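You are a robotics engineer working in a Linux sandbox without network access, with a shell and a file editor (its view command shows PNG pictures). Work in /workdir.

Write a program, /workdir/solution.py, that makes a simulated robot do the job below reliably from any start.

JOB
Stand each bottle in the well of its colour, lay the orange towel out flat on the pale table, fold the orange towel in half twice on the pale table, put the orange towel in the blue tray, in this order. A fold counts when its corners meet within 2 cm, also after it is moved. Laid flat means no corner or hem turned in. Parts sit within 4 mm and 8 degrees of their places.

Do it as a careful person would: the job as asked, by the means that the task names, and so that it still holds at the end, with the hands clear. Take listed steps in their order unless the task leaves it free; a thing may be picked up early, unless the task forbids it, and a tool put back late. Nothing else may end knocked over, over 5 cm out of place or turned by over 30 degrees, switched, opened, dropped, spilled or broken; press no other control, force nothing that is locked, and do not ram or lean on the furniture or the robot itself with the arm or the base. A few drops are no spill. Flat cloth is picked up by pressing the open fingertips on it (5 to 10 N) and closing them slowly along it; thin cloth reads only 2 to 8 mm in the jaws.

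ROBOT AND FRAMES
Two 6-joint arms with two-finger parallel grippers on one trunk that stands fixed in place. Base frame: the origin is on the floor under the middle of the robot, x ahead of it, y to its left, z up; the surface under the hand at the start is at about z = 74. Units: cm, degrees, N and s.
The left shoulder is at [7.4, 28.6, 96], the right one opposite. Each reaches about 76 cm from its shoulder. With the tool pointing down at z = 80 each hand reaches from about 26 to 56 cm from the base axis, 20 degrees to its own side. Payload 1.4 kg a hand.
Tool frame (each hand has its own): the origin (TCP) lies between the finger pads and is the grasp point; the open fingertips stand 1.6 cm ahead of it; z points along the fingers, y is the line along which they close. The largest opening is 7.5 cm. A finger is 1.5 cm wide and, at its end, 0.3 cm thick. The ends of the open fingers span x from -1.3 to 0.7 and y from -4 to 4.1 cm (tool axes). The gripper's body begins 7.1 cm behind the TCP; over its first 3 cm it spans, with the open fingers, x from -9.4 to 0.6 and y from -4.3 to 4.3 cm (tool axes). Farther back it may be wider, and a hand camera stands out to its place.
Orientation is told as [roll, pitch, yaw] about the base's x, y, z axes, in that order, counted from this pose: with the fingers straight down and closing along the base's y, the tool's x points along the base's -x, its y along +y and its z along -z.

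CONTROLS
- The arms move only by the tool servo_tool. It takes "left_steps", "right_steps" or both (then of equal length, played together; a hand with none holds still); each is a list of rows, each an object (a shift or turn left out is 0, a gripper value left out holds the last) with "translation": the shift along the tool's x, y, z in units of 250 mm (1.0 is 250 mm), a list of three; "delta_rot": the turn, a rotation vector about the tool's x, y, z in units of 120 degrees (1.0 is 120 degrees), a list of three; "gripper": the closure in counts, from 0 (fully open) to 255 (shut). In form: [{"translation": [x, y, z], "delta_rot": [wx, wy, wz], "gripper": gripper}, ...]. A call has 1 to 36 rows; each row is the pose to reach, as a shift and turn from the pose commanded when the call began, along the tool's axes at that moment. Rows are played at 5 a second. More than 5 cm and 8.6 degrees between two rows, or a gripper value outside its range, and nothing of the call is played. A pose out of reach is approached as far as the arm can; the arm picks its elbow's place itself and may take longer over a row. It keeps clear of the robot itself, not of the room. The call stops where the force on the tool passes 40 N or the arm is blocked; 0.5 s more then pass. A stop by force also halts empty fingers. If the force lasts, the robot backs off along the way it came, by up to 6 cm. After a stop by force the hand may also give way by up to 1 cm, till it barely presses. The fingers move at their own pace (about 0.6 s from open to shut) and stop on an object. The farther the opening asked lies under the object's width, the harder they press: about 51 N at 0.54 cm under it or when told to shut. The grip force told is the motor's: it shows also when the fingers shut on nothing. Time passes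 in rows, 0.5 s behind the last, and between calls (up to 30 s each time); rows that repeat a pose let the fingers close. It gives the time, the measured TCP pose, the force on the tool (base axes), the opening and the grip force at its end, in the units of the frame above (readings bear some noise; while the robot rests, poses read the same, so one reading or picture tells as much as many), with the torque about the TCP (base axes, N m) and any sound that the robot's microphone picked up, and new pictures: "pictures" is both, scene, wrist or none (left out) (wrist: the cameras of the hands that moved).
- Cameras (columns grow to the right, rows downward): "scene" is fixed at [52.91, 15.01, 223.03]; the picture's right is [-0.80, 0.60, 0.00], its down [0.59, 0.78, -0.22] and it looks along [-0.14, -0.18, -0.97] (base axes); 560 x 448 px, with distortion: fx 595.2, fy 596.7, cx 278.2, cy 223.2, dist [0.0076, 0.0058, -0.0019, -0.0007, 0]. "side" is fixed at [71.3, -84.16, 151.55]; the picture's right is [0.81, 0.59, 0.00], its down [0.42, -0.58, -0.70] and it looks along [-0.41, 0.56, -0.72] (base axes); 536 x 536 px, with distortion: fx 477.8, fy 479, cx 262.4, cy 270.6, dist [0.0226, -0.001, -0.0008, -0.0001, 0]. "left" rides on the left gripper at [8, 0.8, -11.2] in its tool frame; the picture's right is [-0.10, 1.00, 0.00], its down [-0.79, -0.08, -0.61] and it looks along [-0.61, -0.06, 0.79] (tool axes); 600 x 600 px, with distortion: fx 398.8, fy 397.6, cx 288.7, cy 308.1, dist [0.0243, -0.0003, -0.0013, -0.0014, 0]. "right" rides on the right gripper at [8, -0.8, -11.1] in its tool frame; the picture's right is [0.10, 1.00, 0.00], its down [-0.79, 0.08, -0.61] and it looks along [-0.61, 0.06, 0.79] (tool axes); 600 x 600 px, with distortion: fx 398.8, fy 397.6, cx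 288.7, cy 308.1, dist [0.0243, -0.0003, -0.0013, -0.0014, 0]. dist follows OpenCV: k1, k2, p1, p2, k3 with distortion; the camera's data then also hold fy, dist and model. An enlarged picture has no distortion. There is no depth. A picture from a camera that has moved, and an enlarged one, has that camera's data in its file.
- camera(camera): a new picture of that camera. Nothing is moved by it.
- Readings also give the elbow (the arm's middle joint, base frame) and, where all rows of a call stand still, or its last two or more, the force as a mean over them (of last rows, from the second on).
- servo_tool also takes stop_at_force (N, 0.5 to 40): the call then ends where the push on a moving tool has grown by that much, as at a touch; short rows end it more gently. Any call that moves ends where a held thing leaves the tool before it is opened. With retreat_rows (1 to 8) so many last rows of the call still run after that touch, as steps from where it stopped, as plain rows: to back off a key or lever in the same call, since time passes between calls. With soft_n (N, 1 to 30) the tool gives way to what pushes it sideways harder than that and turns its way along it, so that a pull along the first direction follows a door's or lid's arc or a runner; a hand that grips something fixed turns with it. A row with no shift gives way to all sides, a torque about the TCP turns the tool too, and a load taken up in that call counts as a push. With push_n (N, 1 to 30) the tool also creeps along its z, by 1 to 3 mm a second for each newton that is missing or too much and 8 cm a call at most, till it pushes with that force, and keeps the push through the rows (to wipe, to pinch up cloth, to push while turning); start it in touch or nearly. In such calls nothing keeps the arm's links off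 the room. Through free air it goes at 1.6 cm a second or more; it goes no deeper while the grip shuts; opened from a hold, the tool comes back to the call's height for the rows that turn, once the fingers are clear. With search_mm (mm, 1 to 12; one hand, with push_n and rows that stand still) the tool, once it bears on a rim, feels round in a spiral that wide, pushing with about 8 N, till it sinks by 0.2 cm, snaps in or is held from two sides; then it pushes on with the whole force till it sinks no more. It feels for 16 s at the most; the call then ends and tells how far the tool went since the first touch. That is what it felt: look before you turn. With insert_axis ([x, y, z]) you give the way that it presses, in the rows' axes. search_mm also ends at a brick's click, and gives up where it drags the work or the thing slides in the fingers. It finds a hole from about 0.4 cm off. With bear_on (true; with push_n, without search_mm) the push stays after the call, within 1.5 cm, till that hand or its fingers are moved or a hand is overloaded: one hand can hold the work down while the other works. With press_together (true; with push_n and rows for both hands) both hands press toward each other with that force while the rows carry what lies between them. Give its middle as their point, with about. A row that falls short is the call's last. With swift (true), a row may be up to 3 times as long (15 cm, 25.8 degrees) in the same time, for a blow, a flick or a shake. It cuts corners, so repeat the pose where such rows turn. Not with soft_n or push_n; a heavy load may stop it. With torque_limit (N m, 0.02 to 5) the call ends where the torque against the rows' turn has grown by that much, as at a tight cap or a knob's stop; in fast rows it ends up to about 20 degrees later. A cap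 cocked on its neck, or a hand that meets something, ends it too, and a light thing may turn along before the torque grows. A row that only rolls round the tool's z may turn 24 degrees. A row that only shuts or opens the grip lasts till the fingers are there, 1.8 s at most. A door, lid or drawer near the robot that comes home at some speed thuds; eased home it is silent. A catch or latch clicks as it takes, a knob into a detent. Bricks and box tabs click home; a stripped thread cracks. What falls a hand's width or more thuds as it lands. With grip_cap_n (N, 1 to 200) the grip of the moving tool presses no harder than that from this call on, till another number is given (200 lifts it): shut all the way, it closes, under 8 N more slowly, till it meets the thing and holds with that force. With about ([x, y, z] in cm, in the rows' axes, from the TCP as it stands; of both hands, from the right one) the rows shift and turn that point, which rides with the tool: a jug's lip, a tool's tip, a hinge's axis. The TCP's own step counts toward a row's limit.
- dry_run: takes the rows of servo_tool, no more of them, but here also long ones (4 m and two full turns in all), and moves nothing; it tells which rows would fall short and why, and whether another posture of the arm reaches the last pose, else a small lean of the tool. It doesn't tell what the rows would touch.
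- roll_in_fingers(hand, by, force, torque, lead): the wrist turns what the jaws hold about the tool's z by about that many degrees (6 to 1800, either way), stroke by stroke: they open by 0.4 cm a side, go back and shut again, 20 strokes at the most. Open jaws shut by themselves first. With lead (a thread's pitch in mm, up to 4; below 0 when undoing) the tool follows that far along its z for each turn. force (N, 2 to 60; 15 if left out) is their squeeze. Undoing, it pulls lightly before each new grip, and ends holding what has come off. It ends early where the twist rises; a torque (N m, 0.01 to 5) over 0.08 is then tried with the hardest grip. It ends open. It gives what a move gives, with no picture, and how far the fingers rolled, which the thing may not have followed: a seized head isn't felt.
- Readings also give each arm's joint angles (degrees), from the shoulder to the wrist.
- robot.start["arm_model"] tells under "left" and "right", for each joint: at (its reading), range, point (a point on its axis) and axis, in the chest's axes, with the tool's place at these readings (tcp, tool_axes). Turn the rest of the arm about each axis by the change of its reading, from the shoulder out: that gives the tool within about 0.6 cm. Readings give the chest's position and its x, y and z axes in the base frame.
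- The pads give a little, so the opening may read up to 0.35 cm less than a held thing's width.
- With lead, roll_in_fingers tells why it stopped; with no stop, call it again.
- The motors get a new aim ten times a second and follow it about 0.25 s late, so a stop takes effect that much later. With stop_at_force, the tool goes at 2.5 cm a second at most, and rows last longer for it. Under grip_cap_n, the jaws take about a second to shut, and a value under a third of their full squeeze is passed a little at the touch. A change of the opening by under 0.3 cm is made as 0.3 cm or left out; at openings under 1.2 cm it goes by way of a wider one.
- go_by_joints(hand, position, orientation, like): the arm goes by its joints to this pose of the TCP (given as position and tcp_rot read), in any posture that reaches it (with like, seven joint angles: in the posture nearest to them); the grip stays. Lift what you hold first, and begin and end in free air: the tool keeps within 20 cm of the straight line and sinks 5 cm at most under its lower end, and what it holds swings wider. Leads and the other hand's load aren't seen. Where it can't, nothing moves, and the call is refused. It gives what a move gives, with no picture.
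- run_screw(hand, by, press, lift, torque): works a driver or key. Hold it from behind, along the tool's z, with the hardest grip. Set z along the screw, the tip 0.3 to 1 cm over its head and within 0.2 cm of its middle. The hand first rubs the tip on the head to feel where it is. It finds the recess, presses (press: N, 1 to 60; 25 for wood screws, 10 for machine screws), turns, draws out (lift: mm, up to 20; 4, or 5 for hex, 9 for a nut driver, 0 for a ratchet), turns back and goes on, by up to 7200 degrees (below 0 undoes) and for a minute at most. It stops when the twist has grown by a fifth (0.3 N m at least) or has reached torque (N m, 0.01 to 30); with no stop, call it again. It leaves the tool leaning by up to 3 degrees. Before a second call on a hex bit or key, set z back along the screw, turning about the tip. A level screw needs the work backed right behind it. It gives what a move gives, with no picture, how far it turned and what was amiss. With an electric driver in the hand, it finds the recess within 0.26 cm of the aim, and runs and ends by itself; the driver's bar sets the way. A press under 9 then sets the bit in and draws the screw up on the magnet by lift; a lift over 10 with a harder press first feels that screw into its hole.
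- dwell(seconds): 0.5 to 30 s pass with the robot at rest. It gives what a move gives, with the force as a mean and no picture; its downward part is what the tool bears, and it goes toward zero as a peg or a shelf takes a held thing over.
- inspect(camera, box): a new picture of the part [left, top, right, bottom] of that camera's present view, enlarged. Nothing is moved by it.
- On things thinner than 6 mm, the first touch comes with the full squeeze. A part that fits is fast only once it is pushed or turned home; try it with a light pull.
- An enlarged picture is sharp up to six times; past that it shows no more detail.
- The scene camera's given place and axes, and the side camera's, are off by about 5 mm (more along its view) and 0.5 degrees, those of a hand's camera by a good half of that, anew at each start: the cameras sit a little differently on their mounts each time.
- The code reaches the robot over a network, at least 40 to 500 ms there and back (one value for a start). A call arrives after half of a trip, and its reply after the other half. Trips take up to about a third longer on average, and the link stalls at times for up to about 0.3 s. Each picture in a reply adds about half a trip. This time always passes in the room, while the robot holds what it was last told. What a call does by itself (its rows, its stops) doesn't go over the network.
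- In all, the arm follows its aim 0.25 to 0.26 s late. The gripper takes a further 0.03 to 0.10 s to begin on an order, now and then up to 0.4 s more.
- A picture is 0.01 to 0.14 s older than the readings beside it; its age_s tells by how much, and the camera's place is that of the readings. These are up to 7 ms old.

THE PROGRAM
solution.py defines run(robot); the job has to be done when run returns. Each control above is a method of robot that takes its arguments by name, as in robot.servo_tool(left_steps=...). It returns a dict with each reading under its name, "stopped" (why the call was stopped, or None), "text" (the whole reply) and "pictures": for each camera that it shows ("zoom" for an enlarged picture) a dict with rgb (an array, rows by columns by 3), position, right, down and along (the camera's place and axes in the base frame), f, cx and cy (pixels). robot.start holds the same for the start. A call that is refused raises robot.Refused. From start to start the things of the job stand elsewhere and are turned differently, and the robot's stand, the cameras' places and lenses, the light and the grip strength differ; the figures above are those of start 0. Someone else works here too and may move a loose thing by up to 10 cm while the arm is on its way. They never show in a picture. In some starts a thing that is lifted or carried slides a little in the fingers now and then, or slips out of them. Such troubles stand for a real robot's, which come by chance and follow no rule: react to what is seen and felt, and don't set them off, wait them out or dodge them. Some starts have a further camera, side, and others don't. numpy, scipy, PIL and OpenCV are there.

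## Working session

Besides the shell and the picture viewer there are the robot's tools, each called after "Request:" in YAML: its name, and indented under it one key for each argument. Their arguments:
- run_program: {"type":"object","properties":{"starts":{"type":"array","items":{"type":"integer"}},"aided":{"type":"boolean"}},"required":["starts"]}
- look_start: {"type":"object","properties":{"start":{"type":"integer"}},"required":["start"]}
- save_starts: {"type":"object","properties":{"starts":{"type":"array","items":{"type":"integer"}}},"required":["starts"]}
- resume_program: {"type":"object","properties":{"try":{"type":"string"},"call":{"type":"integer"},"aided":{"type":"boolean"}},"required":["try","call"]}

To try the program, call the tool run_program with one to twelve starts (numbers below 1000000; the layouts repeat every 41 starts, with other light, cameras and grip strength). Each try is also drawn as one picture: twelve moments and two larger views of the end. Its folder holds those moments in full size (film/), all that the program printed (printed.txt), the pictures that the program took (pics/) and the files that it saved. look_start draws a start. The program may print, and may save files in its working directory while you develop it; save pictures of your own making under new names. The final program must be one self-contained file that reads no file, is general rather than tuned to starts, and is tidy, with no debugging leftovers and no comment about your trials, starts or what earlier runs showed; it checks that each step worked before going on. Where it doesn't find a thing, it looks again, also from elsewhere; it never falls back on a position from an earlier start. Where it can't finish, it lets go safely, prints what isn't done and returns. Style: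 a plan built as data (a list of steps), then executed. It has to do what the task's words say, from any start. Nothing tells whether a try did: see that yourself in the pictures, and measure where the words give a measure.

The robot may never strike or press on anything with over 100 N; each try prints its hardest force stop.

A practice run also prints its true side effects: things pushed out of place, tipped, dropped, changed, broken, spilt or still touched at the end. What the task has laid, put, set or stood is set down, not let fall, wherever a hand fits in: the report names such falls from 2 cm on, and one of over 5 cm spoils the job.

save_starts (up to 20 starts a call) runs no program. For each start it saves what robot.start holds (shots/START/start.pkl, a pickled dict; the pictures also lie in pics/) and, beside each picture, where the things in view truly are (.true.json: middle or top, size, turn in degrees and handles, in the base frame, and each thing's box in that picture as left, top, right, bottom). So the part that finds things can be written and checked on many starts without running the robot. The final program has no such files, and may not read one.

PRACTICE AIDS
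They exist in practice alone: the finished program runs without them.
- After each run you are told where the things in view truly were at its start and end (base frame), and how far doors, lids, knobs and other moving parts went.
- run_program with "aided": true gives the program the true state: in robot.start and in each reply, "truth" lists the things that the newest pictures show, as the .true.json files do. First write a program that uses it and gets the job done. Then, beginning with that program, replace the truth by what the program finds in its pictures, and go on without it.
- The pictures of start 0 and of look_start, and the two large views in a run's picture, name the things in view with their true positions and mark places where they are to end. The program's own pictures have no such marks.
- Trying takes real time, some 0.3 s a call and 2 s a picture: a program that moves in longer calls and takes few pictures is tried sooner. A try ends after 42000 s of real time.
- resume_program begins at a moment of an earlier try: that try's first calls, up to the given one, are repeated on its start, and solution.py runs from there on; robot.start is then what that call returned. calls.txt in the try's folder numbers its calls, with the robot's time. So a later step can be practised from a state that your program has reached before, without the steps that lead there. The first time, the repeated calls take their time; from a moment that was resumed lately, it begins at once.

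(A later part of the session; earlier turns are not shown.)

```bash
cd /workdir && cat src/p7_cloth.py src/p9_job.py src/dbg.py
```

```text
# ---------------------------------------------------------------- handling cloth

EMPTY_JAWS = 0.03
SPLAY = 36.0
TILTS = combinations(*[range(-105, 106, 15)] * 3).T
TILTS = TILTS[norm(TILTS) <= 106]
PLATE_BERTH = OWN_BODY[0]._replace(rounding=1.5)

# One finger pins the cloth at the anchor. The other starts outside it, lower by the tilt, and
# sweeps along the bearing inward. Without drift, both sweep toward each other.
Pinch = namedtuple("Pinch", "anchor inward opening tilt drift", defaults=[1])


def best_pair(poses, costs):
    """The least cost for one or both hands, and the pose or row of poses that each takes for it."""
    if len(poses) == 1:
        (hand, total), = costs.items()
        return total.min(), {hand: chosen(poses[hand], total.argmin())}
    few = {hand: np.argsort(costs[hand])[:90] for hand in HANDS}
    (left, radii), (right, _) = (arm_balls(hand, chosen(poses[hand], few[hand]), HAND_ROOM)
                                 for hand in HANDS)
    gap = norm(left[:, None, ..., :7, None, :] - right[..., None, :7, :]) - radii[:7, None] - radii[:7]
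    total = (costs["left"][few["left"], None] + costs["right"][few["right"]]
             + tightness(gap.reshape(*gap.shape[:2], -1).min(-1)))
    picks = np.unravel_index(total.argmin(), total.shape)
    return total.min(), {hand: chosen(poses[hand], few[hand][k]) for hand, k in zip(HANDS, picks)}


def to_inner_finger(pinch, R):
    return R[..., 1] * np.sign(R[..., 1] @ heading(pinch.inward))[..., None]


def closed_to(pinch, pose, width):
    """The pose at which jaws that have closed to this width keep to the anchor and to the table."""
    drift = pinch.drift * (pinch.opening - width) / 2
    return shifted(pose, drift * to_inner_finger(pinch, pose.R) * [1, 1, -1])


def plan_pinches(rig, pinches, obstacles, freedom, then=None, yaws=(90, -90), leans=range(-30, 43, 6),
                 play=20):
    """The cost and the hands' poses for their pinches.

    freedom tells how far the jaws may turn. then gives each hand a motion that is to follow, and
    play how far they may turn during that.
    """
    off, flip, lean = combinations(freedom * np.arange(-2, 3) / 1.5, yaws, leans)
    poses, costs, obstacles = {}, {}, obstacles + [PLATE_BERTH]
    for hand, pinch in pinches.items():
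        R = (attitude(pinch.inward + flip + off, 0, -np.sign(flip) * pinch.tilt)
             @ turn_by(np.outer(lean, [0, -1, 0])))
        tips = pinch.anchor - pinch.opening / 2 * to_inner_finger(pinch, R)
        # A leaning finger stands on one corner of its end.
        tips += 0.5 * R[..., 0] * np.clip(3 * R[:, 2:, 0], -1, 1)
        poses[hand] = low = tip_pose(tips, R)
        other = rig.arms[opposite(hand)].aim if len(pinches) == 1 else None
        costs[hand] = (off / freedom) ** 2 + (lean / 25) ** 2 + sum(
            awkwardness(rig, hand, pose, obstacles, opening, other) / 2.5 for pose, opening in (
                (aloft(low), pinch.opening), (shifted(low, 7 * UP), pinch.opening),
                (low, pinch.opening), (closed_to(pinch, low, 1.0), 1.0)))
        if then:
            later = awkwardness(rig, hand, joined(then[hand], low), obstacles)
            change = np.hypot(np.subtract.outer(off + flip, off + flip), np.subtract.outer(lean, lean))
            costs[hand] += np.minimum((later + (change / play) ** 2).min(1), 30)
    return best_pair(poses, costs)


def hover(rig, poses, obstacles, opening):
    """Bring open hands a little over their poses, from above."""
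    approach(rig, {hand: aloft(pose) for hand, pose in poses.items()}, obstacles, opening=opening)
    rig.travel({hand: [shifted(pose, z * UP) for z in (7, 5)] for hand, pose in poses.items()})


def gather(rig, pinches, poses):
    """Press open fingertips on the cloth, and close them along it."""
    opening = pinches[next(iter(poses))].opening
    widths = np.r_[[opening] * 4, np.arange(opening, 1.2, -0.5), 0]
    # Rows in which a hand stands still would each wait for the fingers.
    ways = {hand: [shifted(closed_to(pinches[hand], pose, width), 0.12 * (1 - k % 2) * pose.R[:, 0])
                   for k, width in enumerate(widths)] for hand, pose in poses.items()}
    down = unit(sum(-UP @ pose.R for pose in poses.values()))
    pressing = {"push_n": 6, "insert_axis": down.tolist()}
    stopped = rig.move(ways, opening=widths, **pressing)
    if stopped and all(rig.arms[hand].opening > opening - 1 for hand in poses):
        stopped = rig.move(ways, opening=widths, loaded=True)
    if stopped:
        rig.set_jaws(poses, 0.0, **pressing)


def pinch_cloth(rig, pinches, poses, together=False, lift=3.5):
    """Pinch cloth up from above; gives the point of it that each hand pinned."""
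    rig.travel({hand: [shifted(pose, z * UP) for z in (2.5, 1, 0)] for hand, pose in poses.items()},
               loaded=True)
    for group in [poses] if together else [{hand: pose} for hand, pose in poses.items()]:
        gather(rig, pinches, group)
    pinned = {hand: rig.arms[hand].tip for hand in poses}
    rig.travel({hand: [Pose(rig.arms[hand].pose.p + lift * UP, pose.R)]
                for hand, pose in poses.items()}, speed=8)
    check_hold(rig, poses)
    return pinned


def holding(rig):
    return [hand for hand, arm in rig.arms.items() if EMPTY_JAWS < arm.opening < 3]


def check_hold(rig, hands):
    for hand in hands:
        if hand not in holding(rig):
            raise Trouble(f"the {hand} hand holds no cloth")


def pursue(rig, ways, **options):
    """Lead hands through their waypoints, going on where a pose between two of them falls short."""
    hand = next(iter(ways))
    for _ in range(4):
        path = stacked([rig.arms[hand].aim] + ways[hand]).p
        stopped = rig.move(ways, **options)
        if stopped != OUT_OF_REACH:
            break
        away = norm(path - rig.arms[hand].pose.p)
        passed = np.argmin(away[:-1] + away[1:] - norm(np.diff(path, axis=0)))
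        ways = {name: way[passed:] for name, way in ways.items()}
    return stopped


def carry(rig, stations, obstacles, pitching=0.5, **options):
    """Lead held cloth through stations.

    A station is ({hand: the fingertip's place with the tool's axes}, how far these may turn).
    pitching is what a turn about the line between the hands costs, as against other turns.
    """
    poses = {hand: arm.aim for hand, arm in rig.arms.items()}
    ways, obstacles = {hand: [] for hand in stations[0][0]}, obstacles + [PLATE_BERTH]
    for tips, freedom in stations:
        between = unit(tips["left"].p - tips["right"].p) if len(tips) > 1 else np.zeros(3)
        tilts = TILTS @ turn("z", -bearing(between))
        turned = (norm(tilts) ** 2 + (pitching - 1) * (tilts @ between) ** 2) / freedom ** 2
        choices, costs = {}, {}
        for hand, tip in tips.items():
            choices[hand] = tip_pose(tip.p, turn_by(tilts) @ tip.R)
            motion = norm(inverse(hand, choices[hand]) - inverse(hand, poses[hand]))
            other = None if len(tips) > 1 else poses[opposite(hand)]
            costs[hand] = (turned + (motion / 120) ** 2
                           + awkwardness(rig, hand, choices[hand], obstacles, other=other))
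        cost, best = best_pair(choices, costs)
        dbg("  carry", [(h[0], tips[h].p, turn_vector(best[h].R @ tips[h].R.T).round()) for h in tips], cost)  #dbg
        if np.isinf(cost):
            raise Trouble("the cloth cannot be carried there")
        poses.update(best)
        for hand in tips:
            ways[hand].append(best[hand])
    stopped = pursue(rig, ways, loaded=len(ways) > 1, **options)
    if stopped and (stopped == OUT_OF_REACH or "stop_at_force" not in options):
        raise Trouble(stopped)
    check_hold(rig, ways)


def station(yaws, line, ahead, height, span, splay, freedom, lean=0.0):
    """Hands over a line on the table; splay turns their jaws toward the corners' diagonals.

    ahead, height, splay and lean are for both hands alike, or pairs for the left and the right one.
    """
    rows = np.transpose(np.broadcast_arrays(ahead, [span / 2, -span / 2], height, splay, lean))
    return {hand: Pose(placed(line, row[:3]),
                       line.R @ turn("y", -row[4]) @ attitude(yaws[hand] + HANDS[hand] * row[3]))
            for hand, row in zip(HANDS, rows) if hand in yaws}, freedom


def paired(hand, own, other):
    """A hand's own value and the other hand's, as a pair for the left and the right one."""
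    return (own, other) if hand == "left" else (other, own)


def yaw_to_cloth(pinch, pose):
    return 90 * np.sign(wrapped(yaw_of(pose.R) - pinch.inward))


def let_go(rig, outward, obstacles, dabs=()):
    """Open the jaws with the inner fingers at rest, and leave each the way that its hem points.

    On their way these fingers dab the hem down, at the given distances.
    """
    aims, widths = {hand: rig.arms[hand].aim for hand in outward}, np.arange(1.5, 5.6)

    def leg(hand, width, along, rise):
        aim = aims[hand]
        drift = aim.R[:, 1] * np.sign(aim.R[:, 1] @ outward[hand])
        pose = shifted(aim, drift * (width - 0.5) / 2 + along * outward[hand] + rise * UP)
        lowest = placed(pose, FINGERTIP)[2] - abs(drift[2]) * width / 2
        return shifted(pose, max(TABLE_Z + 0.9 - lowest, 0) * UP)

    def room_along(hand, way):
        return min(clearance(hand, stacked(way), obstacles + [PLATE_BERTH], widths[-1]).min(), 0.3)

    rig.move({hand: [leg(hand, w, 0, 0) for w in widths] for hand in aims}, opening=widths, loaded=True)
    # A hem that is to be dabbed at its very end is first left free to spring open.
    path = [(0, 2.2), (dabs[0] - 1, 1)] if dabs and dabs[0] > 1 else []
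    path += [(at + 0.2 * k, rise) for at in dabs for k, rise in enumerate((0.2, -1.1, -1.1, 0.3))]
    path += [(dabs[-1] + 1, 2), (dabs[-1] + 1.2, 4)] if dabs else [(0.6, 0.3), (1, 2), (1.5, 4)]
    rig.move({hand: max(([leg(hand, widths[-1], share * along, rise) for along, rise in path]
                         for share in (1, 0.5, 0)), key=partial(room_along, hand)) for hand in aims},
             speed=8, loaded=True)
    raise_hands(rig, obstacles, outward)


# ---------------------------------------------------------------- the job

# act makes one attempt and looks at its outcome, and done judges that outcome. After a mishap,
# recover puts down what the hands hold and looks afresh. needs is the step whose outcome this one
# builds on, and after are steps that go before it but that it can do without.
Step = namedtuple("Step", "name act done recover attempts needs after", defaults=[None, ()])


def recover_bottles(rig, room):
    if not holds_bottle(rig, room):
        room.held = None
        rig.set_jaws(HANDS, 3.9, grip_cap_n=200)
    survey_bench(rig, room)
    if room.held:
        park_bottle(rig, room)


def recover_towel(rig, room):
    """Lay down whatever cloth the hands still hold, and look at it afresh."""
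    tips = {hand: rig.arms[hand].tip for hand in holding(rig)}
    top = max((tip[2] for tip in tips.values()), default=TABLE_Z)
    tips = {hand: tip for hand, tip in tips.items() if tip[2] > top - 12}
    with contextlib.suppress(Trouble):
        for hand in set(HANDS) - set(tips):
            rig.set_jaws([hand], 5.0, rest=2)
            raise_hands(rig, room.obstacles(), [hand])
            if top > TABLE_Z + 24:
                make_way(rig, hand, room.obstacles())
        if tips:
            way = placed(plan_lane(room.obstacles())[1], [30, 0, 0]) - np.mean(list(tips.values()), 0)
            way *= top > TABLE_Z + 24
            carry(rig, [({hand: Pose(at_height(tip + along * way, tip[2] + down * (TABLE_Z + 3.5 - tip[2])),
                                     rig.arms[hand].aim.R) for hand, tip in tips.items()}, 40)
                        for along, down in ((0.7, 0.3), (1, 1))], room.obstacles(but=["tray"]), speed=12)
    rig.set_jaws(HANDS, 5.0)
    survey_towel(rig, room)


def build_plan():
    """The steps of the job, in their order."""
    ready = Step("calibrate the arms and the cameras", calibrate, lambda room: room.calibrated,
                 lambda rig, room: raise_hands(rig, []), 3)
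    bench = Step("find the bottles' holder", survey_bench, lambda room: room.holder,
                 recover_bottles, 3, ready)
    bottles = Step("stand each bottle in its well", seat_next_bottle, all_seated,
                   recover_bottles, 30, bench)
    found = Step("find the towel and the tray", survey_towel, lambda room: room.towel and room.tray,
                 recover_towel, 3, bench)
    roomy = Step("make room for the towel", make_room, lambda room: spare_room(room) > 3.6,
                 recover_towel, 3)
    flat = Step("lay the towel out flat", flatten_towel, lies_flat, recover_towel, 30,
                found, [bottles, roomy])
    halved = Step("fold the towel in half", halve_towel, is_halved, recover_towel, 16,
                  flat, [bottles])
    turned = Step("turn the halved towel", turn_towel, is_turned, recover_towel, 10, halved)
    quartered = Step("fold the towel in half again", quarter_towel, is_quartered, recover_towel, 10, turned)
    stowed = Step("put the towel in the tray", put_in_tray, is_stowed, recover_towel, 8,
                  quartered, [bottles])
    tidy = Step("put the tray back", lambda rig, room: push_tray(rig, room, -room.tray_shift),
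                lambda room: abs(room.tray_shift) < 2, recover_towel, 3)
    return [ready, bench, bottles, found, flat, halved, turned, quartered, stowed, tidy]


def carry_out(rig, room, step):
    """Attempt a step until it is done, making good the steps that go before it if need be."""
    while not step.done(room):
        if room.tries[step.name] >= step.attempts or step.needs and not carry_out(rig, room, step.needs):
            return False
        for earlier in step.after:
            carry_out(rig, room, earlier)
        room.tries[step.name] += 1
        dbg("STEP", step.name, room.tries[step.name]); dbg_cap(60 if "flat" in step.name else 200)  #dbg
        for action in (step.act, step.recover, step.recover, step.recover):
            try:
                action(rig, room)
                break
            except (Trouble, ValueError, cv2.error) as trouble:
                print(f"{step.name}: {trouble}")
                dbg("TROUBLE", trouble, "" if isinstance(trouble, Trouble) else traceback.format_exc())  #dbg
    return True


def run(robot):
    rig, room, undone = Rig(robot), Room(), []
    for step in build_plan():
        if step.needs in undone or not carry_out(rig, room, step):
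            undone.append(step)
    print("Not done: " + "; ".join(step.name for step in undone) if undone else "The job is done.")


# ---- development only
import pickle, traceback, sys, time
np.set_printoptions(precision=2, suppress=True, linewidth=220)
_LOG = open('log.txt', 'w', buffering=1)
_S = dict(n=0, t=0, truth={}, views=0, last=None)
def _f(x): return round(float(x), 2) if isinstance(x, (float, np.floating)) else x
def dbg(*a): print('[%d %.0fs]' % (_S['n'], _S['t']), *map(_f, a), file=_LOG)
def dbg_move(rig, hand, goal, reply, options):
    arm = rig.arms[hand]
    dbg('   mv', hand[0], 'tip', arm.tip, 'err', arm.read.p - goal.p, norm(turn_vector(goal.R.T @ arm.read.R)), 'F', arm.force, 'w', arm.opening, options or '', reply['stopped'] or '',
        [l for l in reply['text'].split('\n') if not l.startswith(('left_', 'right_', 'chest', 'time', 'left joints', 'right joints', 'stopped in'))] or '')
def dbg_view(rig, view, name):
    _S['views'] += 1
    view.id = _S['n']
    with open('views.pkl', 'ab') as f:
        pickle.dump(dict(n=_S['n'], name=name, jpg=cv2.imencode('.jpg', view.rgb, [1, 97, cv2.IMWRITE_JPEG_SAMPLING_FACTOR, cv2.IMWRITE_JPEG_SAMPLING_FACTOR_444])[1], K=view.K, pose=tuple(view.pose), balance=view.balance, truth=dict(_S['truth']),
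                         tools={h: tuple(a.pose) for h, a in rig.arms.items()}, openings={h: a.opening for h, a in rig.arms.items()}), f)
def dbg_img(name, rgb): cv2.imwrite('d%03d_%s.jpg' % (_S['n'], name), np.ascontiguousarray(rgb[..., ::-1]))
def truth(name): return _S['truth'].get(name)
def _take_truth(reply):
    for t in reply.get('truth') or []: _S['truth'][t['name']] = t
_call = Rig.call
def _logged(self, control, **k):
    _S['n'] += 1
    reply = _call(self, control, **k)
    _S['t'] = reply.get('time', _S['t']); _S['last'] = reply
    _take_truth(reply)
    return reply
Rig.call = _logged
def save_cal(rig):
    pickle.dump(dict(errors={h: a.errors for h, a in rig.arms.items()}, scene=tuple(rig.scene.pose), balance=rig.balance), open('cal.pkl', 'wb'))
def dbg_bottle(view, mask, pose, room):
    im = view.rgb.copy(); im[morph(mask, cv2.MORPH_GRADIENT, 1) & mask] = (0, 255, 255)
    cv2.polylines(im, [cv2.convexHull(np.round(view.pixel(placed(pose, BOTTLE))).astype(np.int32))], True, (255, 0, 255), 1)
    for w in WELLS: cv2.polylines(im, [np.round(np.clip(view.pixel(placed(room.holder.pose, w + circle(2.125))), -9000, 9000)).astype(np.int32)], True, (0, 0, 0), 1)
    dbg_img('b', im)

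def _true_towel():
    t = truth('orange towel')
    if not t: return ''
    c = np.array(t['own_corners'])
    return ('TRUE', c.ravel(), 'top', t['top_z'], 'open', t['lies_open'], 'gaps03,12,01,23', np.array([norm((c[a] - c[b])[:2]) for a, b in ((0, 3), (1, 2), (0, 1), (2, 3))]))
def dbg_towel(room):
    s = fit_sheet(room.towel)
    dbg('TOWEL area', area_within(room.towel.points), 'at', s.pose.p[:2], bearing(s.pose.R[:, 0]), 'sides', s.sides, 'ragged', s.ragged, 'flaws', [round(c.flaw, 1).item() for c in find_corners(room.towel)])
    dbg('     ', *_true_towel())
PICS = False
def dbg_side(rig, r=24):
    if not PICS or _S.get('side') is False: return
    try:
        if 'side' not in _S: _S['side'] = rig.call('camera', camera='side')['pictures']['side']
        p = np.mean([rig.arms[h].tip for h in holding(rig) or HANDS], axis=0); p[2] = (p[2] + 74) / 2
        v = View.of(_S['side']); px = v.pixel(p + circle(r)); c = px.mean(0); s = max(np.ptp(px, axis=0).max() / 2, 45)
        c = np.clip(c, s, np.array(v.rgb.shape[1::-1]) - s)
        dbg_img('side', rig.call('inspect', camera='side', box=[int(c[0] - s), int(c[1] - s), int(c[0] + s), int(c[1] + s)])['pictures']['zoom']['rgb'])
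        dbg('     ', *_true_towel())
    except Trouble: _S['side'] = False
def dbg_hold(rig, side=False):
    if not PICS: return
    for h in holding(rig): rig.hand_view(h)
    if side: dbg_side(rig, 18)
    else: dbg('     ', *_true_towel())
CAP = 900
class Capped(Exception): pass
def dbg_cap(more=0):
    if _S['t'] > CAP + more: raise Capped
_run, _calibrate = run, calibrate
def calibrate(rig, room): _calibrate(rig, room); save_cal(rig)
def run(robot):
    _take_truth(robot.start)
    try: _run(robot)
    except Capped: print('capped')
def dbg_lowest(view, mask, ray):
    im = view.rgb.copy(); im[morph(mask, cv2.MORPH_GRADIENT, 1) & mask] = (0, 255, 255)
    cv2.circle(im, tuple(int(v) for v in view.pixel(view.pose.p + 20 * ray)), 9, (255, 0, 255), 2)
    dbg_img('low', im[::-1, ::-1])
```

```bash
cd /workdir && sed -n 222,330p src/p8_towel.py; cat src/p6_towel_see.py
```

```text
    lowest, sights, barred = top - 49 * UP, [], []

    def tried_already(yaw):
        return sum((np.maximum(45 - abs(wrapped(yaw - bearing(way))), 0) / 12) ** 2
                   for way in barred + [ray for _, ray in sights[-1:]])

    for _ in range(6):
        pose, = level_poses(rig, hand, lowest, obstacles, [(15, -4)], 72, 0, tried_already)
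        try:
            approach(rig, {hand: pose}, obstacles + [hanging_room(rig, opposite(hand))],
                     opening=FULL_OPENING, rest=1)
        except Trouble:
            dbg("BARRED", sys.exc_info()[1])  #dbg
            barred.append(pose.R[:, 2])
            continue
        sight = sight_lowest(rig.hand_view(hand))
        if not sight:
            lowest = top + 0.75 * (lowest - top)
        elif abs(sight[1][2]) > 0.22:
            lowest = lowest + 0.7 * (crossing([sight], lowest)[0] - lowest)
        else:
            sights = sights[-1:] + [sight]
            lowest, miss = crossing(sights, lowest)
            dbg("lowest", lowest - top, miss, sight[1]); dbg("     ", *_true_towel())  #dbg
            if sights[0][1] @ sight[1] < 0.95 and miss < 1.3 and norm((lowest - top)[:2]) < 16:
                return lowest
        lowest = top + np.clip(lowest - top, [-10, -10, -55], [10, 10, -22])
    raise Trouble("the hanging towel's end cannot be made out")


def catch_lowest(rig, room, hand):
    """Take the lowest point of the hanging towel, which is always a corner.

    The hand comes from its own side, so that the towel does not wind round its arm later, and
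    with its camera up, so that its slanting fingers reach no cloth higher up.
    """
    top, obstacles = rig.arms[opposite(hand)].tip, room.obstacles()
    for attempt in range(3):
        goal = find_lowest(rig, room, hand) + (1.9 + 0.7 * attempt) * UP
        start, *way = level_poses(rig, hand, goal, obstacles, CATCHING, 80, 180,
                                  lambda yaw: heading(yaw) @ (goal - top) / 4 + 3 * (HANDS[hand] * yaw > -45))
        approach(rig, {hand: start}, obstacles + [hanging_room(rig, opposite(hand))])
        rig.go(hand, *way, speed=14)
        if PICS: rig.hand_view(hand)  #dbg
        rig.set_jaws([hand], 0.0)
        for _ in range(3):
            rig.call("dwell", seconds=0.8)
            if rig.arms[hand].opening < 1:
                break
        if PICS: rig.hand_view(hand); dbg("caught", hand_span(rig), rig.arms[hand].opening, *_true_towel())  #dbg
        if hand in holding(rig):
            return
        rig.go(hand, start, opening=FULL_OPENING)
    raise Trouble(f"the {hand} hand missed the hanging towel's end")


def tip_over(rig, room, lane, yaws, high):
    """Turn the towel that hangs from the high hand end over end, with the other hand at its foot."""
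    length = 0.92 * hand_span(rig)
    span = max(0.54 * length, 19)
    top, drop = HANG_HEIGHT - 5, np.sqrt(max(length ** 2 - span ** 2, 0))
    first, last = (station(yaws, shifted(lane, HANDS[hand] * (6 - span / 2) * lane.R[:, 1]), 15,
                           paired(hand, top, top - drop), span, paired(hand, -140, -60), 60,
                           paired(hand, 70, 30)) for hand in (high, opposite(high)))
    level = station(yaws, lane, 13, top - drop / 2, max(length, span), -90, 60, 30)
    if PICS: carry(rig, [first, level], room.obstacles(), speed=18); dbg_side(rig, 32)  #dbg
    if PICS: return carry(rig, [last], room.obstacles(), speed=18)  #dbg
    carry(rig, [first, level, last], room.obstacles(), speed=18)


# Speed, rest and places (ahead, height) that lay a hanging towel away from the robot. Its free end
# has to touch down slowly and at a flat angle, or the hem gets tucked under.
LAYING_AWAY = [(12, 4, [(1.5, 45.5)]), (6, 0, [(3, 44.5), (18, 37.5)]), (15, 0, [(26, 28), (33, 17), (37, 5)])]


def take_next_tip(rig, room, lane, hands, spot):
    """Let the first of these hands go, and pinch up the tip of the towel that lies near a spot."""
    let_go(rig, {hands[0]: lane.R[:, 0]}, room.obstacles())
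    clear_view(rig, spot + circle(12), room.obstacles(), hands)
    room.towel = find_towel(rig.look_around(spot, 26), partial(behind_arms, rig))
    dbg_side(rig)  #dbg
    tips = [tip for tip in tips_near(room.towel, spot, 2.5) if norm(tip - spot) < 15]
    return take_tip(rig, room, lane, hands, tips[:2])


def trail_corner(rig, room, lane, hand):
    """Trail a caught corner out and pinch it from the table, so that the towel hangs open from it."""
    hang(rig, room, lane, hand, CAUGHT)
    carry(rig, [station({hand: CAUGHT}, lane, ahead, height, 12, -150, 60, lean) for ahead, height, lean
                in ((9, 42, 45), (8, 19, 40), (19, 12, 35), (30, 3, 25))], room.obstacles(), speed=17)
    spot = at_height(rig.arms[hand].tip, TABLE_Z) + 2 * lane.R[:, 0]
    return take_next_tip(rig, room, lane, [hand, opposite(hand)], spot)


def exchange_corner(rig, room, lane, yaws, hand):
    """Lay a hand's end of the diagonal away, and take the corner beside the other end; gives its yaw."""
    pair = partial(paired, hand)
    for speed, rest, places in LAYING_AWAY:
        carry(rig, [station(yaws, lane, pair(ahead, 9), pair(height + 1, 9), 24, pair(-130, -50), 60, pair(45, 0))
                    for ahead, height in places], room.obstacles(), speed=speed, rest=rest)
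    return take_next_tip(rig, room, lane, [hand], placed(lane, [8, 12 * HANDS[hand], 0]))[1]


def stretch(rig, room, lane, yaws):
    """Lift the towel and draw it taut between the hands; gives the span for that."""
    over, slack = partial(station, yaws, lane, 12), max(0.85 * hand_span(rig), 17)
    carry(rig, [over(24, slack, -SPLAY, 60), over(42, slack, -10, 60)], room.obstacles())
    carry(rig, [over(42, 52, -35, 60)], room.obstacles(), stop_at_force=7)
    dbg("span", slack, hand_span(rig) - 0.7)  #dbg
# ---------------------------------------------------------------- seeing the towel

TOWEL_LENGTH, TOWEL_WIDTH, LAYER = 44.8, 29.8, 0.6
# Points of the outline, anticlockwise and a quarter of a cm apart, and which of them are truly
# the towel's edge rather than that of the picture or of an arm.
Outline = namedtuple("Outline", "points sure")
# inward halves the corner; flaw is near 0 where it is square and sharp, with straight sides.
Corner = namedtuple("Corner", "point inward angle flaw")
# Corners and sides run anticlockwise from the near left; ragged is the outline's distance from them.
Sheet = namedtuple("Sheet", "pose corners sides ragged")


def find_towel(view, hidden, height=LAYER):
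    """The towel's outline in a view; hidden tells which points of the table cannot be seen."""
    orange = coloured(view, "orange")
    parts = patches(morph(mask_from_above(view, orange, TABLE), cv2.MORPH_OPEN, 3), 900)
    if not parts:
        raise Trouble("the orange towel is not in sight")
    extent = TABLE.point(np.argwhere(parts[0]))
    grid = Grid(extent.min(0) - 5, extent.max(0) + 5, 0.08)
    mask = morph(mask_from_above(view, orange, grid, TABLE_Z + 0.7 * height), cv2.MORPH_OPEN, 2)
    points = traced(mask, grid)
    beside = points + 0.7 * unit(np.cross(np.roll(points, -2, 0) - np.roll(points, 2, 0), UP))
    on_wood = minimum_filter1d(sample(wooden(view), view.pixel(beside)), 7, mode="wrap") > 0.9
    return Outline(points, view.shows(points, 4) & (on_wood | ~hidden(points)))


def traced(mask, grid):
    contours = cv2.findContours(mask.astype(np.uint8), cv2.RETR_EXTERNAL, cv2.CHAIN_APPROX_NONE)[0]
    if not contours:
        raise Trouble("the orange towel cannot be made out")
    points = smoothed(grid.point(max(contours, key=cv2.contourArea)[:, 0, ::-1]), 2)
    along = np.r_[0, np.cumsum(norm(np.diff(points, axis=0)))]
    return np.stack([np.interp(np.arange(0, along[-1], 0.25), along, v) for v in points.T], -1)


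def sharp_edges(shade, step):
    """How much more a picture changes across a short line than it does round about."""
    offsets, rises = at_height(step * (np.indices((31, 31)).T - 15), 0), []
    for facing in range(0, 180, 12):
        across, along, _ = (offsets @ turn("z", facing)).T
        kernels = (across * np.exp(-(across / width) ** 2 - (along / 0.7) ** 2) for width in (0.13, 0.45))
        fine, broad = (cv2.filter2D(shade, -1, kernel / np.sum(kernel * across)) for kernel in kernels)
        rises.append(np.minimum(abs(fine), (fine - broad) * np.sign(fine)))
    return np.max(rises, axis=0)


def find_top(view, outline, height):
    """The outline of the towel's top layer, whose edges shade the layers under it."""
    grid, z = Grid(outline.points.min(0) - 2, outline.points.max(0) + 2, 0.08), TABLE_Z + height
    cloth = mask_from_above(view, coloured(view, "orange"), grid, z)
    green = view.from_above(view.rgb[..., 1].astype(np.float32), grid, z)
    edges = sharp_edges(np.log(green + 10), grid.step)
    plain = morph(cloth & (edges < 2.4 * np.median(edges[cloth])), cv2.MORPH_ERODE, 3)
    points = traced(morph((patches(plain) or [plain])[0], cv2.MORPH_DILATE, 6) & cloth, grid)
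    return Outline(points, view.shows(points, 4))


def smoothed(loop, sigma):
    return gaussian_filter1d(loop, sigma, axis=0, mode="wrap")


def area_within(points):
    return np.cross(points, np.roll(points, -1, 0))[:, 2].sum() / 2


def find_corners(outline):
    """All places where the outline juts out."""
    loop = smoothed(outline.points, 1.2)
    near, middle, far = (np.array([np.roll(loop, -k, 0), np.roll(loop, k, 0)]) for k in (4, 10, 16))
    sides = unit(far - near)
    angle = (bearing(sides[1]) - bearing(sides[0])) % 360
    bent = norm(np.cross(middle - near, sides)).sum(0)
    blunt = norm(np.cross(outline.points - near, sides)).sum(0)
    flaw = ((angle - 88) / 15) ** 2 + (bent / 0.2) ** 2 + (np.maximum(blunt - 0.25, 0) / 0.3) ** 2
    jut = (bearing(middle[1] - loop) - bearing(middle[0] - loop)) % 360
    peaks = ((jut == minimum_filter1d(jut, 21, mode="wrap")) & (jut < 155)
             & minimum_filter1d(outline.sure, 17, mode="wrap"))
    inward = unit(np.cross(UP, middle[0] - middle[1]))
    return [Corner(outline.points[k], inward[k], angle[k], flaw[k]) for k in np.flatnonzero(peaks)]


def sight_lowest(view):
    """The line of sight to the lowest point of the hanging towel, if that is in view."""
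    mask = morph(coloured(view, "orange"), cv2.MORPH_OPEN, 3)
    for part in patches(mask, 1500):
        rays = unit(view.ray(np.argwhere(part)[:, ::-1]))
        if rays[:, 2].max() > 0.4:
            dbg_lowest(view, mask, unit(rays[rays[:, 2] < rays[:, 2].min() + 0.015].mean(0)))  #dbg
            return view.pose.p, unit(rays[rays[:, 2] < rays[:, 2].min() + 0.015].mean(0))
    return None


def crossing(sights, guess):
    """The point nearest to lines of sight, and by how much they miss it; guess settles what they leave open."""
    def misses(point):
        return np.array([np.cross(point - eye, ray) for eye, ray in sights])

    point = least_squares(lambda point: np.append(misses(point), 0.06 * (point - guess)[:2]), guess).x
    return point, norm(misses(point)).max()


def edge_between(left, right):
    """A frame in the middle of an edge, with its y toward the left end."""
    return frame(at_height((left + right) / 2, TABLE_Z), bearing(left - right) - 90)


def fit_sheet(outline):
    """The four-sided figure that is nearest to an outline."""
    facing = (cv2.minAreaRect(outline.points[:, :2].astype(np.float32))[2] + 45) % 90 - 45
    corners = outline.points[(outline.points @ heading(facing + 135 + 90 * np.arange(4)).T).argmax(0)]
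    sides = np.roll(corners, -1, 0) - corners
    inside = np.cross(unit(sides), outline.points[:, None] - corners)[..., 2].min(1)
    facing = bearing(sides[1] - sides[3] + np.cross(UP, sides[0] - sides[2]))
    return Sheet(frame(corners.mean(0), facing), corners, norm(sides), abs(inside).max())


def find_far_edge(outline, near, width):
    """The frame of the edge that stays on the table while the one at near is lifted."""
    points = outline.points[outline.sure]
    points = points[local(near, points)[:, 0] > 12]
    if len(points) < 40:
        raise Trouble("the towel's far edge is not in sight")
    guess = Pose(placed(near, [np.percentile(local(near, points)[:, 0], 85), 0, 0]), near.R)
    points = points[local(guess, points)[:, 0] > -9]
    spread = np.array([5, 2, 0, 0, 0, 8])

    def misses(values):
        seen = local(moved(guess, values * spread), points)
        return np.r_[np.maximum(seen[:, 0], abs(seen[:, 1]) - width / 2) / 0.3, values]

    return moved(guess, spread * least_squares(misses, np.zeros(6), loss="soft_l1").x)


# Outward from the folded towel's corners: left and right of the hems, and left of the first crease.
OUTWARD = np.array([[1, 1], [1, -1], [-1, 1]])


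def hem_frame(outline):
    """The folded towel's frame, whose x points out over the hems.

    These lie first ahead, then to the right, and after the second fold to the right or behind.
    """
    sheet = fit_sheet(outline)
    ways = bearing(sheet.pose.R[:, 0]) + np.arange(0, 360, 90)
    likely = heading(-45 if sheet.sides.mean() > TOWEL_LENGTH / 2 else -135)
    depths = np.tile(sheet.sides[[1, 0]] + sheet.sides[[3, 2]], 2) / 2
    doubt = abs(depths - TOWEL_LENGTH / 2) - heading(ways) @ likely
    return frame(sheet.pose.p, ways[doubt.argmin()])


def corner_reach(points, hems, radius=1.0):
    """How far points reach outward at each corner, along both axes of the folded towel."""
    seen = local(hems, points)[:, :2] * OUTWARD[:, None]
    return np.array([q[norm(q - q[q.sum(1).argmax()]) < radius].max(0) for q in seen])
```

```bash
cd /workdir && cat src/p4_see.py; cat dev/d4.py dev/d0.py dev/f12.py
```

```text
# ---------------------------------------------------------------- seeing rigid things

COLOURS = ("red", "purple", "yellow", "blue", "green")
# Hue, its tolerance and the least saturation, on logarithmic colour ratios.
HUES = {"red": (8, 20, 0.55), "purple": (-55, 25, 0.33), "yellow": (85, 13, 0.6),
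        "blue": (-138, 26, 0.25), "green": (135, 22, 0.55), "orange": (49, 19, 0.52),
        "pale blue": (-157, 14, 0.22)}
TABLE = Grid((12, -85), (88, 64), 0.25)
BENCH = Grid((13, -12), (64, 64), 0.125)
DIRECTIONS = circle(1, count=36)[:, :2].T

BOTTLE_RADIUS, BOTTLE_HEIGHT = 1.45, 8.0
BOTTLE = np.vstack([circle(1.3), circle(1.42, 0.15), circle(1.42, 5.8), circle(0.83, 7.95)])
HOLDER_SIZE, BOARD_SIZE, TRAY_SIZE = np.array([[24.4, 5.6, 2.8], [26, 19, 0.9], [33, 24, 3.5]])
BOARD_Z = TABLE_Z + BOARD_SIZE[2]
WELLS = np.outer(np.arange(-2, 3), [4.8, 0, 0])
RING_RADIUS, WELL_DEPTH = 1.91, 2.3
TRAY = np.vstack([corner + circle(2.2, z) for corner in rectangle(*TRAY_SIZE[:2] - 4.4)
                  for z in (2.0, TRAY_SIZE[2])])

# The pose of the holder's top face, and the place on it of each colour's well.
Holder = namedtuple("Holder", "pose wells")


def tint(view):
    return -np.diff(np.log(blurred(view.rgb, 0.7) * view.balance + 8), axis=-1) - [0.04, 0.08]


def coloured(view, colour, strength=1.0):
    hue, tolerance, least = HUES[colour]
    # Where strong light overexposes the towel, it pales and turns yellowish.
    tints, glare = tint(view), (view.rgb[..., 0] > 248) & (colour == "orange")
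    return ((abs(wrapped(bearing(tints) - hue - 10 * glare)) < tolerance)
            & (norm(tints) > strength * least - 0.15 * glare))


def mask_from_above(view, mask, grid, z=TABLE_Z):
    return view.from_above(mask.astype(np.float32), grid, z) > 0.5


def broad_patches(view, colour):
    """Where a scene view shows more of a colour than a bottle has, with a margin."""
    broad = morph(mask_from_above(view, coloured(view, colour), TABLE), cv2.MORPH_ERODE, 9)
    return sample(morph(broad, cv2.MORPH_DILATE, 18), TABLE.pixel(view.table_points())) > 0.5


def wooden(view):
    tints = tint(view)
    return ((abs(bearing(tints) - 65) < 25) & (abs(norm(tints) - 0.33) < 0.2)
            & (view.rgb[..., 1] * view.balance[1] > 55) & ~coloured(view, "orange"))


def moved(pose, change):
    """A pose that is shifted along the base's axes and turned about its own."""
    return Pose(pose.p + change[:3], pose.R @ turn_by(change[3:]))


def fit_outline(view, mask, shape, guess, spread, hidden=None):
    """The misfit and the pose at which a convex shape has the outline of the mask.

    spread tells how far each of the pose's six values may be from the guess.
    """
    outline = cv2.convexHull(np.argwhere(mask)[:, ::-1])[:, 0]
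    seen = outline @ DIRECTIONS
    unseen = view.rgb.max(-1) == 0 if hidden is None else hidden | (view.rgb.max(-1) == 0)
    unseen[[0, -1]] = unseen[:, [0, -1]] = True
    cut_off = sample(morph(unseen, cv2.MORPH_DILATE, 3), outline[seen.argmax(0)]) > 0
    scale = norm(guess.p - view.pose.p) / view.K[0, 0]

    def misses(values):
        points = placed(moved(guess, values * spread), shape)
        over = (view.pixel(points) @ DIRECTIONS).max(0) - seen.max(0) - 0.3
        return np.where(cut_off, np.minimum(over, 0), over)

    values = least_squares(lambda v: np.r_[misses(v) / 1.5, v], np.zeros(6), loss="soft_l1",
                           max_nfev=25).x
    return scale * np.sqrt(np.mean(misses(values) ** 2)), moved(guess, values * spread)


def ring_masks(view, grid, z):
    """For each colour, its thin traces on a grid."""
    masks = [mask_from_above(view, coloured(view, colour), grid, z) for colour in COLOURS]
    radius = round(0.45 / grid.step)
    return [mask & ~morph(morph(mask, cv2.MORPH_ERODE, radius), cv2.MORPH_DILATE, radius + 2)
            for mask in masks]


def find_holder(view):
    top = BOARD_Z + HOLDER_SIZE[2]
    off_ring = abs(norm(Grid.around([0, 0], 2.7, BENCH.step).points(0)) - RING_RADIUS)
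    kernel = (off_ring < 0.25) / np.sum(off_ring < 0.25)
    rings = np.stack([cv2.filter2D(mask.astype(np.float32), -1, kernel)
                      for mask in ring_masks(view, BENCH, top)], -1)
    best = rings.max(-1)
    middles = BENCH.point(np.c_[np.unravel_index(np.argsort(-best, None)[:400], best.shape)], top)
    rows = middles[:, None, None] + WELLS @ turn_by(-np.arange(180)[:, None] * UP)
    scores = sample(best, BENCH.pixel(rows).reshape(len(middles), -1, 2)).reshape(-1, 5).sum(-1)
    if scores.max() < 1.0:
        raise Trouble("the bottle holder is not in sight")
    row = rows.reshape(-1, 5, 3)[scores.argmax()]
    order = linear_sum_assignment(-sample(rings, BENCH.pixel(row)))[1]
    wells = {COLOURS[k]: well for k, well in zip(order, WELLS)}
    return fit_holder(view, Holder(frame(row[2], bearing(row[4] - row[0])), wells))


def fit_holder(view, holder):
    """The holder where this view shows its rings, which must be near where they are expected."""
    grid = Grid.around(holder.pose.p, 13.5, 0.06)
    spread = np.array([0.7, 0.7, 0.25, 1.0, 2.0, 2.0])
    traces = [grid.point(np.argwhere(mask)[::3], holder.pose.p[2])
              for mask in ring_masks(view, grid, holder.pose.p[2])]
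    wells = np.repeat([holder.wells[colour] for colour in COLOURS], list(map(len, traces)), axis=0)
    rays = np.vstack(traces) - view.pose.p

    def off_ring(values):
        pose = moved(holder.pose, values * spread)
        eye, slopes = local(pose, view.pose.p), rays @ pose.R
        return norm(eye - slopes * eye[2] / slopes[:, 2:] - wells) - RING_RADIUS

    values = np.zeros(6)
    for band in (1.2, 0.6, 0.35):
        near = abs(off_ring(values)) < band
        if near.sum() < 250:
            raise Trouble("the bottle holder is not where it was")
        weights = near * 40 / norm(rays)
        values = least_squares(lambda v: np.r_[weights * off_ring(v), v], values).x
    if near.sum() < 0.75 * np.sum(abs(off_ring(values)) < 0.8):
        raise Trouble("the bottle holder is not where it was")
    dbg("holder fit", near.sum(), np.sum(abs(off_ring(values)) < 0.8), off_ring(values)[near].std(), values * spread)  #dbg
    return holder._replace(pose=moved(holder.pose, values * spread))


def bottle_mask(view, colour, holder, region, barred=False):
    """What a view shows of a bottle within the hull of some points, without its well's ring."""
    mask = coloured(view, colour) & (hull_mask(view.rgb.shape, view.pixel(region)) > barred)
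    well = holder.wells[colour]
    scale = view.K[0, 0] / norm(placed(holder.pose, well) - view.pose.p)
    marks = np.vstack([well + circle(2.7), well + rectangle(4, 5.6) - 2.5 * UP])
    mask &= (~hull_mask(mask.shape, view.pixel(placed(holder.pose, marks)))
             | morph(mask, cv2.MORPH_OPEN, int(np.ceil(0.33 * scale))))
    scale = view.K[0, 0] / norm(np.mean(region, axis=0) - view.pose.p)
    parts = patches(mask, 0.25 * scale ** 2)
    if not parts or parts[0].sum() < 2 * scale ** 2:
        raise Trouble(f"the {colour} bottle is not in sight")
    apart = cv2.distanceTransform((~parts[0]).astype(np.uint8), cv2.DIST_L2, 3) / scale
    return np.any([part for part in parts if apart[part].min() < 2.9], axis=0)


def lying_pose(spot, facing):
    return Pose(spot + BOTTLE_RADIUS * UP - BOTTLE_HEIGHT / 2 * heading(facing),
                turn_by(np.multiply.outer(facing, UP)) @ turn("y", 90))


def stands(bottle):
    return bottle.R[2, 2] > 0.7


def refit_bottle(view, mask, guess, hidden=None):
    """Fit a resting bottle, which can only be shifted and turned on what bears it."""
    spread = np.array([3, 3, 0, 0 if stands(guess) else 30, 0, 0])
    return fit_outline(view, mask, BOTTLE, guess, spread, hidden)


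def shows_seated(view, room, colour):
    """Whether a bottle's top shows over its well, if only palely where it glints."""
    top = placed(room.over_well(colour, -WELL_DEPTH), np.vstack([circle(1, 6.1), circle(0.6, 7.5)]))
    return sample(coloured(view, colour, 0.45), view.pixel(top)).mean() > 0.75


def find_bottle(view, room, colour):
    """The pose of a bottle: its origin is the middle of its bottom, and z points to its cap."""
    if shows_seated(view, room, colour):
        return room.over_well(colour, -WELL_DEPTH)
    region = placed(room.wall, rectangle(90, 100) + [0, -50.1, 2])
    mask = bottle_mask(view, colour, room.holder, region, broad_patches(view, "pale blue"))
    middle = np.argwhere(mask).mean(0)[::-1]
    foot = view.point(middle, BOARD_Z + 3.8)
    trace = view.point(np.argwhere(mask)[:, ::-1], TABLE_Z + BOTTLE_RADIUS)
    along = bearing(np.linalg.eigh(np.cov(trace.T))[1][:, 2])
    foot, spot = (at_height(point, room.ground(point)) for point in (foot, trace.mean(0)))
    guesses = [frame(foot, 0), lying_pose(spot, along), lying_pose(spot, along + 180)]
    others = np.any([coloured(view, other) for other in COLOURS if other != colour], axis=0)
    fits = [refit_bottle(view, mask, guess, others) for guess in guesses]
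    pose = min(fits, key=lambda fit: fit[0])[1]
    level = room.ground(placed(pose, 3 * UP)) + BOTTLE_RADIUS * (not stands(pose))
    misfit, pose = refit_bottle(view, mask, Pose(at_height(pose.p, level), pose.R), others)
    dbg("bottle", colour, [round(fit[0], 2) for fit in fits], pose.p, pose.R[:, 2])  #dbg
    if misfit > 0.65:
        raise Trouble(f"the {colour} bottle cannot be made out")
    return pose


def find_board(view, holder):
    """The pose of the board along which the holder lies, from its four faint edges."""
    grid = Grid.around(holder.pose.p, 38, 0.2)
    bare = morph(mask_from_above(view, wooden(view), grid, BOARD_Z), cv2.MORPH_ERODE, 3)
    shades = np.dstack([np.log(view.rgb.mean(2) + 8), 3 * tint(view)]).astype(np.float32)
    shades = blurred(view.from_above(shades, grid, BOARD_Z), 1.0)
    slopes = [bare[..., None] * np.clip(np.gradient(shades, axis=k), -0.03, 0.03) for k in (0, 1)]
    cells = np.round(BOARD_SIZE[:2] / grid.step).astype(int)
    offsets = grid.points(0) - at_height(holder.pose.p, 0)
    candidates = []
    for yaw in bearing(holder.pose.R[:, 0]) + np.arange(-36, 37, 1.5):
        R = turn("z", yaw)
        pixels = grid.pixel(holder.pose.p + offsets @ R.T)
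        score = -9.0 * (norm(offsets) > 20)
        for k, window in enumerate([(cells[1], 1), (1, cells[0])]):
            across = sample(R[0, k] * slopes[0] + R[1, k] * slopes[1], pixels)
            edge = np.sqrt(norm(cv2.blur(across, window)))
            score += np.roll(edge, cells[k] // 2, k) + np.roll(edge, -cells[k] // 2, k)
        middle = holder.pose.p + R @ offsets.reshape(-1, 3)[score.argmax()]
        candidates.append((score.max(), Pose(at_height(middle, TABLE_Z), R)))
    return max(candidates, key=lambda candidate: candidate[0])[1]


def find_wall(view):
    """A frame at the table's left end, where a wall stands; its y points into the wall."""
    wood = morph(mask_from_above(view, wooden(view), TABLE), cv2.MORPH_OPEN, 3)
    top = (patches(wood) or [wood])[0]
    rows = np.arange(30, 200, 5)
    ends = TABLE.point(np.c_[rows, top.shape[1] - top[rows, ::-1].argmax(1)])
    lines = [frame(end, facing) for end in ends for facing in range(-4, 5)]

    def support(line):
        beyond = local(line, ends)[:, 1]
        return np.sum(abs(beyond) < 0.3) - 2 * np.sum(beyond > 1)

    return max(lines, key=support)


def find_tray(view, hidden):
    region = hull_mask(view.rgb.shape, view.pixel(TABLE.corners()))
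    scale = view.K[0, 0] / (view.pose.p[2] - TABLE_Z)
    parts = patches(morph(coloured(view, "pale blue") & region, cv2.MORPH_OPEN, 2), 12 * scale ** 2)
    if not parts or parts[0].sum() < 80 * scale ** 2:
        raise Trouble("the blue tray is not in sight")
    # An arm or the towel may cut the tray's picture in pieces.
    middles = [np.argwhere(part).mean(0) / scale for part in parts]
    mask = np.any([part for part, at in zip(parts, middles) if norm(at - middles[0]) < 32], axis=0)
    trace = view.point(np.argwhere(mask)[:, ::-1], TABLE_Z + TRAY_SIZE[2])
    middle, _, yaw = cv2.minAreaRect(trace[:, :2].astype(np.float32))
    misfit, pose = min((fit_outline(view, mask, TRAY, frame(at_height(middle, TABLE_Z), facing),
                                    np.array([20, 20, 0, 0, 0, 60]), hidden | coloured(view, "orange"))
                        for facing in (0, yaw, yaw + 90)), key=lambda fit: fit[0])
    dbg("tray", misfit, pose.p, bearing(pose.R[:, 0]))  #dbg
    if misfit > 0.8:
        raise Trouble("the blue tray cannot be made out")
    return frame(pose.p, (bearing(pose.R[:, 0]) + 90) % 180 - 90)


def slab(pose, size, rounding=0.0, berth=0.0):
    return Box(shifted(pose, size[2] / 2 * UP), size / 2 - rounding, rounding, berth)


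class Room:
    """Where the rigid things were last seen."""

    def __init__(self):
        self.wall = self.board = self.tray = self.holder = self.held = self.towel = None
        self.tray_shift, self.misses, self.laid, self.packet_facing = 0.0, 0, None, 0.0
        self.bottles, self.tries, self.calibrated, self.lead = {}, Counter(), False, "right"
        self.cloth = np.zeros((0, 3))

    def off_towel(self, points):
        return np.min(norm(points[:, None] - self.cloth), axis=1, initial=99)

    def ground(self, point):
        on_board = np.all(abs(local(self.board, point))[..., :2] < BOARD_SIZE[:2] / 2 + 0.7, -1)
        return np.where(on_board, BOARD_Z, TABLE_Z)

    def over_well(self, colour, height, facing=0):
        pose, wells = self.holder
        return Pose(placed(pose, wells[colour] + height * UP), pose.R @ turn("z", facing))

    def seated(self, colour):
        bottle = self.bottles.get(colour)
        return bool(bottle and norm(bottle.p - self.over_well(colour, -WELL_DEPTH).p) < 0.7)

    def obstacles(self, but=()):
        berth = 1.2 * all(map(self.seated, COLOURS))
        boxes = {colour: Box(Pose(placed(bottle, 4 * UP), bottle.R), 2.8 * UP, BOTTLE_RADIUS, berth)
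                 for colour, bottle in self.bottles.items()}
        if self.wall:
            boxes["wall"] = slab(shifted(self.wall, [0, 5, -10]), np.array([200, 10, 200]))
        if self.holder:
            boxes["holder"] = slab(shifted(self.holder.pose, -HOLDER_SIZE[2] * UP), HOLDER_SIZE)
        if self.board:
            boxes["board"] = slab(self.board, BOARD_SIZE)
        if self.tray:
            boxes["tray"] = slab(self.tray, TRAY_SIZE, 0.5, 0.8)
        return [box for name, box in boxes.items() if name not in but]


from d0 import *
np.set_printoptions(precision=1,suppress=True,linewidth=220,floatmode='fixed',sign=' ')
E={}
for d in data(sys.argv[1]):
    if not d['prev'] or d['kind']=='put' and d['prev'][:3]=='put': continue
    v=d['v'];n=LAY[d['kind']];o=find_towel(v,hid(v),n*LAYER)
    t=find_top(v,o,n*LAYER);H=hem_frame(o);c=local(H,d['corners'])[:,:2]
    U,T=corner_reach(o.points,H,2.6),corner_reach(t.points,H)
    G=U
    if d['glance']:
        p=data(d['prev'])[0];sheet=fit_sheet(find_towel(p['v'],hid(p['v']),n/2*LAYER));near=edge_between(*sheet.corners[:2])
        g=mkview(d['glance']);w=sheet.sides[2]+0.3;far=find_far_edge(find_towel(g,hid(g),n/2*LAYER),near,w)
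        G=corner_reach(placed(far,[[0,w/2,0],[0,-w/2,0]]),H)
    B=np.minimum(G,U)
    if n==2:
        tr=np.array([c[1]-c[0],c[2]-c[3]])*OUTWARD[:2];m=(T-B)[:2];e=(m-tr).ravel();e2=((U-T)[:2]-np.maximum(-tr,0)).ravel()
        print(d['key'][:16].ljust(16),'true',*tr,'meas',*m,'err',e,'G-U',*(G-U)[:2],'recess err',e2)
    else:
        tr=c[3]-c[:2].max(0);m=(T-B)[0];e=m-tr;e2=(U-T)[0]-(c.max(0)-c[3])
        print(d['key'][:16].ljust(16),'true',tr,'meas',m,'err',e,'G-U',(G-U)[0],'recess',(U-T)[0],'err',e2,'crease',(U-T)[2])
    if abs(c-c[0 if n==4 else [0,0,3,3]]).max()<3.5 and abs(e).max()<4: E.setdefault(d['kind'],[]).append(np.r_[e,e2])
np.set_printoptions(precision=2)
for k,e in E.items(): print(k,len(e),np.mean(e,0),np.std(e,0))
import sys,glob,os;sys.path.insert(0,'/workdir/dev');os.chdir('/tmp')
from common import *
import sol
from sol import *
def mkview(d):
    v=View(cv2.imdecode(d['jpg'],1),d['K'],Pose(*d['pose']));v.balance=d['balance'];v.tools={h:Pose(*p) for h,p in d['tools'].items()};v.truth=d['truth'];return v
def data(pat):
    out=[]
    for f in sorted(sum((glob.glob(f'/workdir/dev/ds/{p}*.pkl') for p in pat.split(',')),[])):
        d=pickle.load(open(f,'rb'));d['v']=mkview(d['view']);d['key']=os.path.basename(f)[:-4];out.append(d)
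    return out
def hid(v): return lambda pts: np.any([hidden_by(h,p,v.pose.p,pts) for h,p in v.tools.items()],axis=0)
LAY=dict(flat=1,fold1=2,turn=2,fold2=4,put=4)
#!/usr/bin/env python3
# f12.py RUNNO...: classic folds. layers 1=FL 2=NL 3=NR 4=FR. after fold 1: (along, left) of top corner minus bottom corner
import sys,re,os,glob,numpy as np
np.set_printoptions(precision=1,suppress=True,linewidth=220,floatmode='fixed',sign=' ')
def true(l): return np.array(re.search(r'TRUE \[(.*?)\]',l)[1].split(),float).reshape(4,3)
for d in sorted(sum((glob.glob(f'/workdir/runs/{r}*') for r in sys.argv[1:]),[])):
    L=open(d+'/log.txt').read().split('\n');order=None;print(os.path.basename(d),*[l.split('VARIANT')[1] for l in L if 'VARIANT' in l]);tag='';last=None;step=''
    for i,l in enumerate(L):
        if 'STEP' in l: step=re.sub(r'^\[.*?\] STEP ','',l)
        if 'STEP lay' in l: order=None
        if '] layers' in l and 'again' not in step and 'fold' in step:
            c=last;near=np.argsort(c[:,0])[:2];far=np.argsort(c[:,0])[2:];near=near[np.argsort(-c[near,1])];far=far[np.argsort(-c[far,1])]
            order=[far[0],near[0],near[1],far[1]]
        if order is not None and re.search('TROUBLE|far edge|layers',l): tag+=' | '+re.sub(r'^\[.*?\] |array|np.float64|[(),]','',l)[:70]
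        if 'TRUE' in l:
            last=true(l);m=re.search(r'TOWEL area (\S+) at \[(.*?)\] (\S+) sides \[(.*?)\] ragged (\S+)',L[i-1])
            if order is None or not m: continue
            c=last[order];dd=lambda i,j:np.hypot(*(c[i]-c[j])[:2]);S=np.array(m[4].split(),float)
            if dd(0,3)>15:
                y=(c[0]-c[3])[:2];y/=np.linalg.norm(y);x=np.array([y[1],-y[0]]);r=lambda a,b:np.array([(c[a]-c[b])[:2]@x,(c[a]-c[b])[:2]@y,c[a,2]-74])
                print('   ',l[:11],step[:9],'L',r(1,0),'R',r(2,3),'wid %.1f %.1f'%(dd(0,3),dd(1,2)),'sides',S,'rag',m[5],tag if len(tag)<200 else tag[:200])
            else:
                mid=c.mean(0)[:2]-np.array(m[2].split(),float);ang=np.radians(float(m[3])+90*np.arange(4));D=np.c_[np.cos(ang),np.sin(ang)]
                a=D[(D@mid).argmax()];b=np.array([-a[1],a[0]]);r=c-c[0];q=np.c_[r[:,:2]@a,r[:,:2]@b,r[:,2]]
                print('   ',l[:11],step[:9],*q[1:],' 12 %.1f 34 %.1f 23 %.1f 14 %.1f |%.1f %.1f'%(dd(0,1),dd(2,3),dd(1,2),dd(0,3),dd(0,2),dd(1,3)),'sides',S,'rag',m[5],tag[:200])
            tag=''
```

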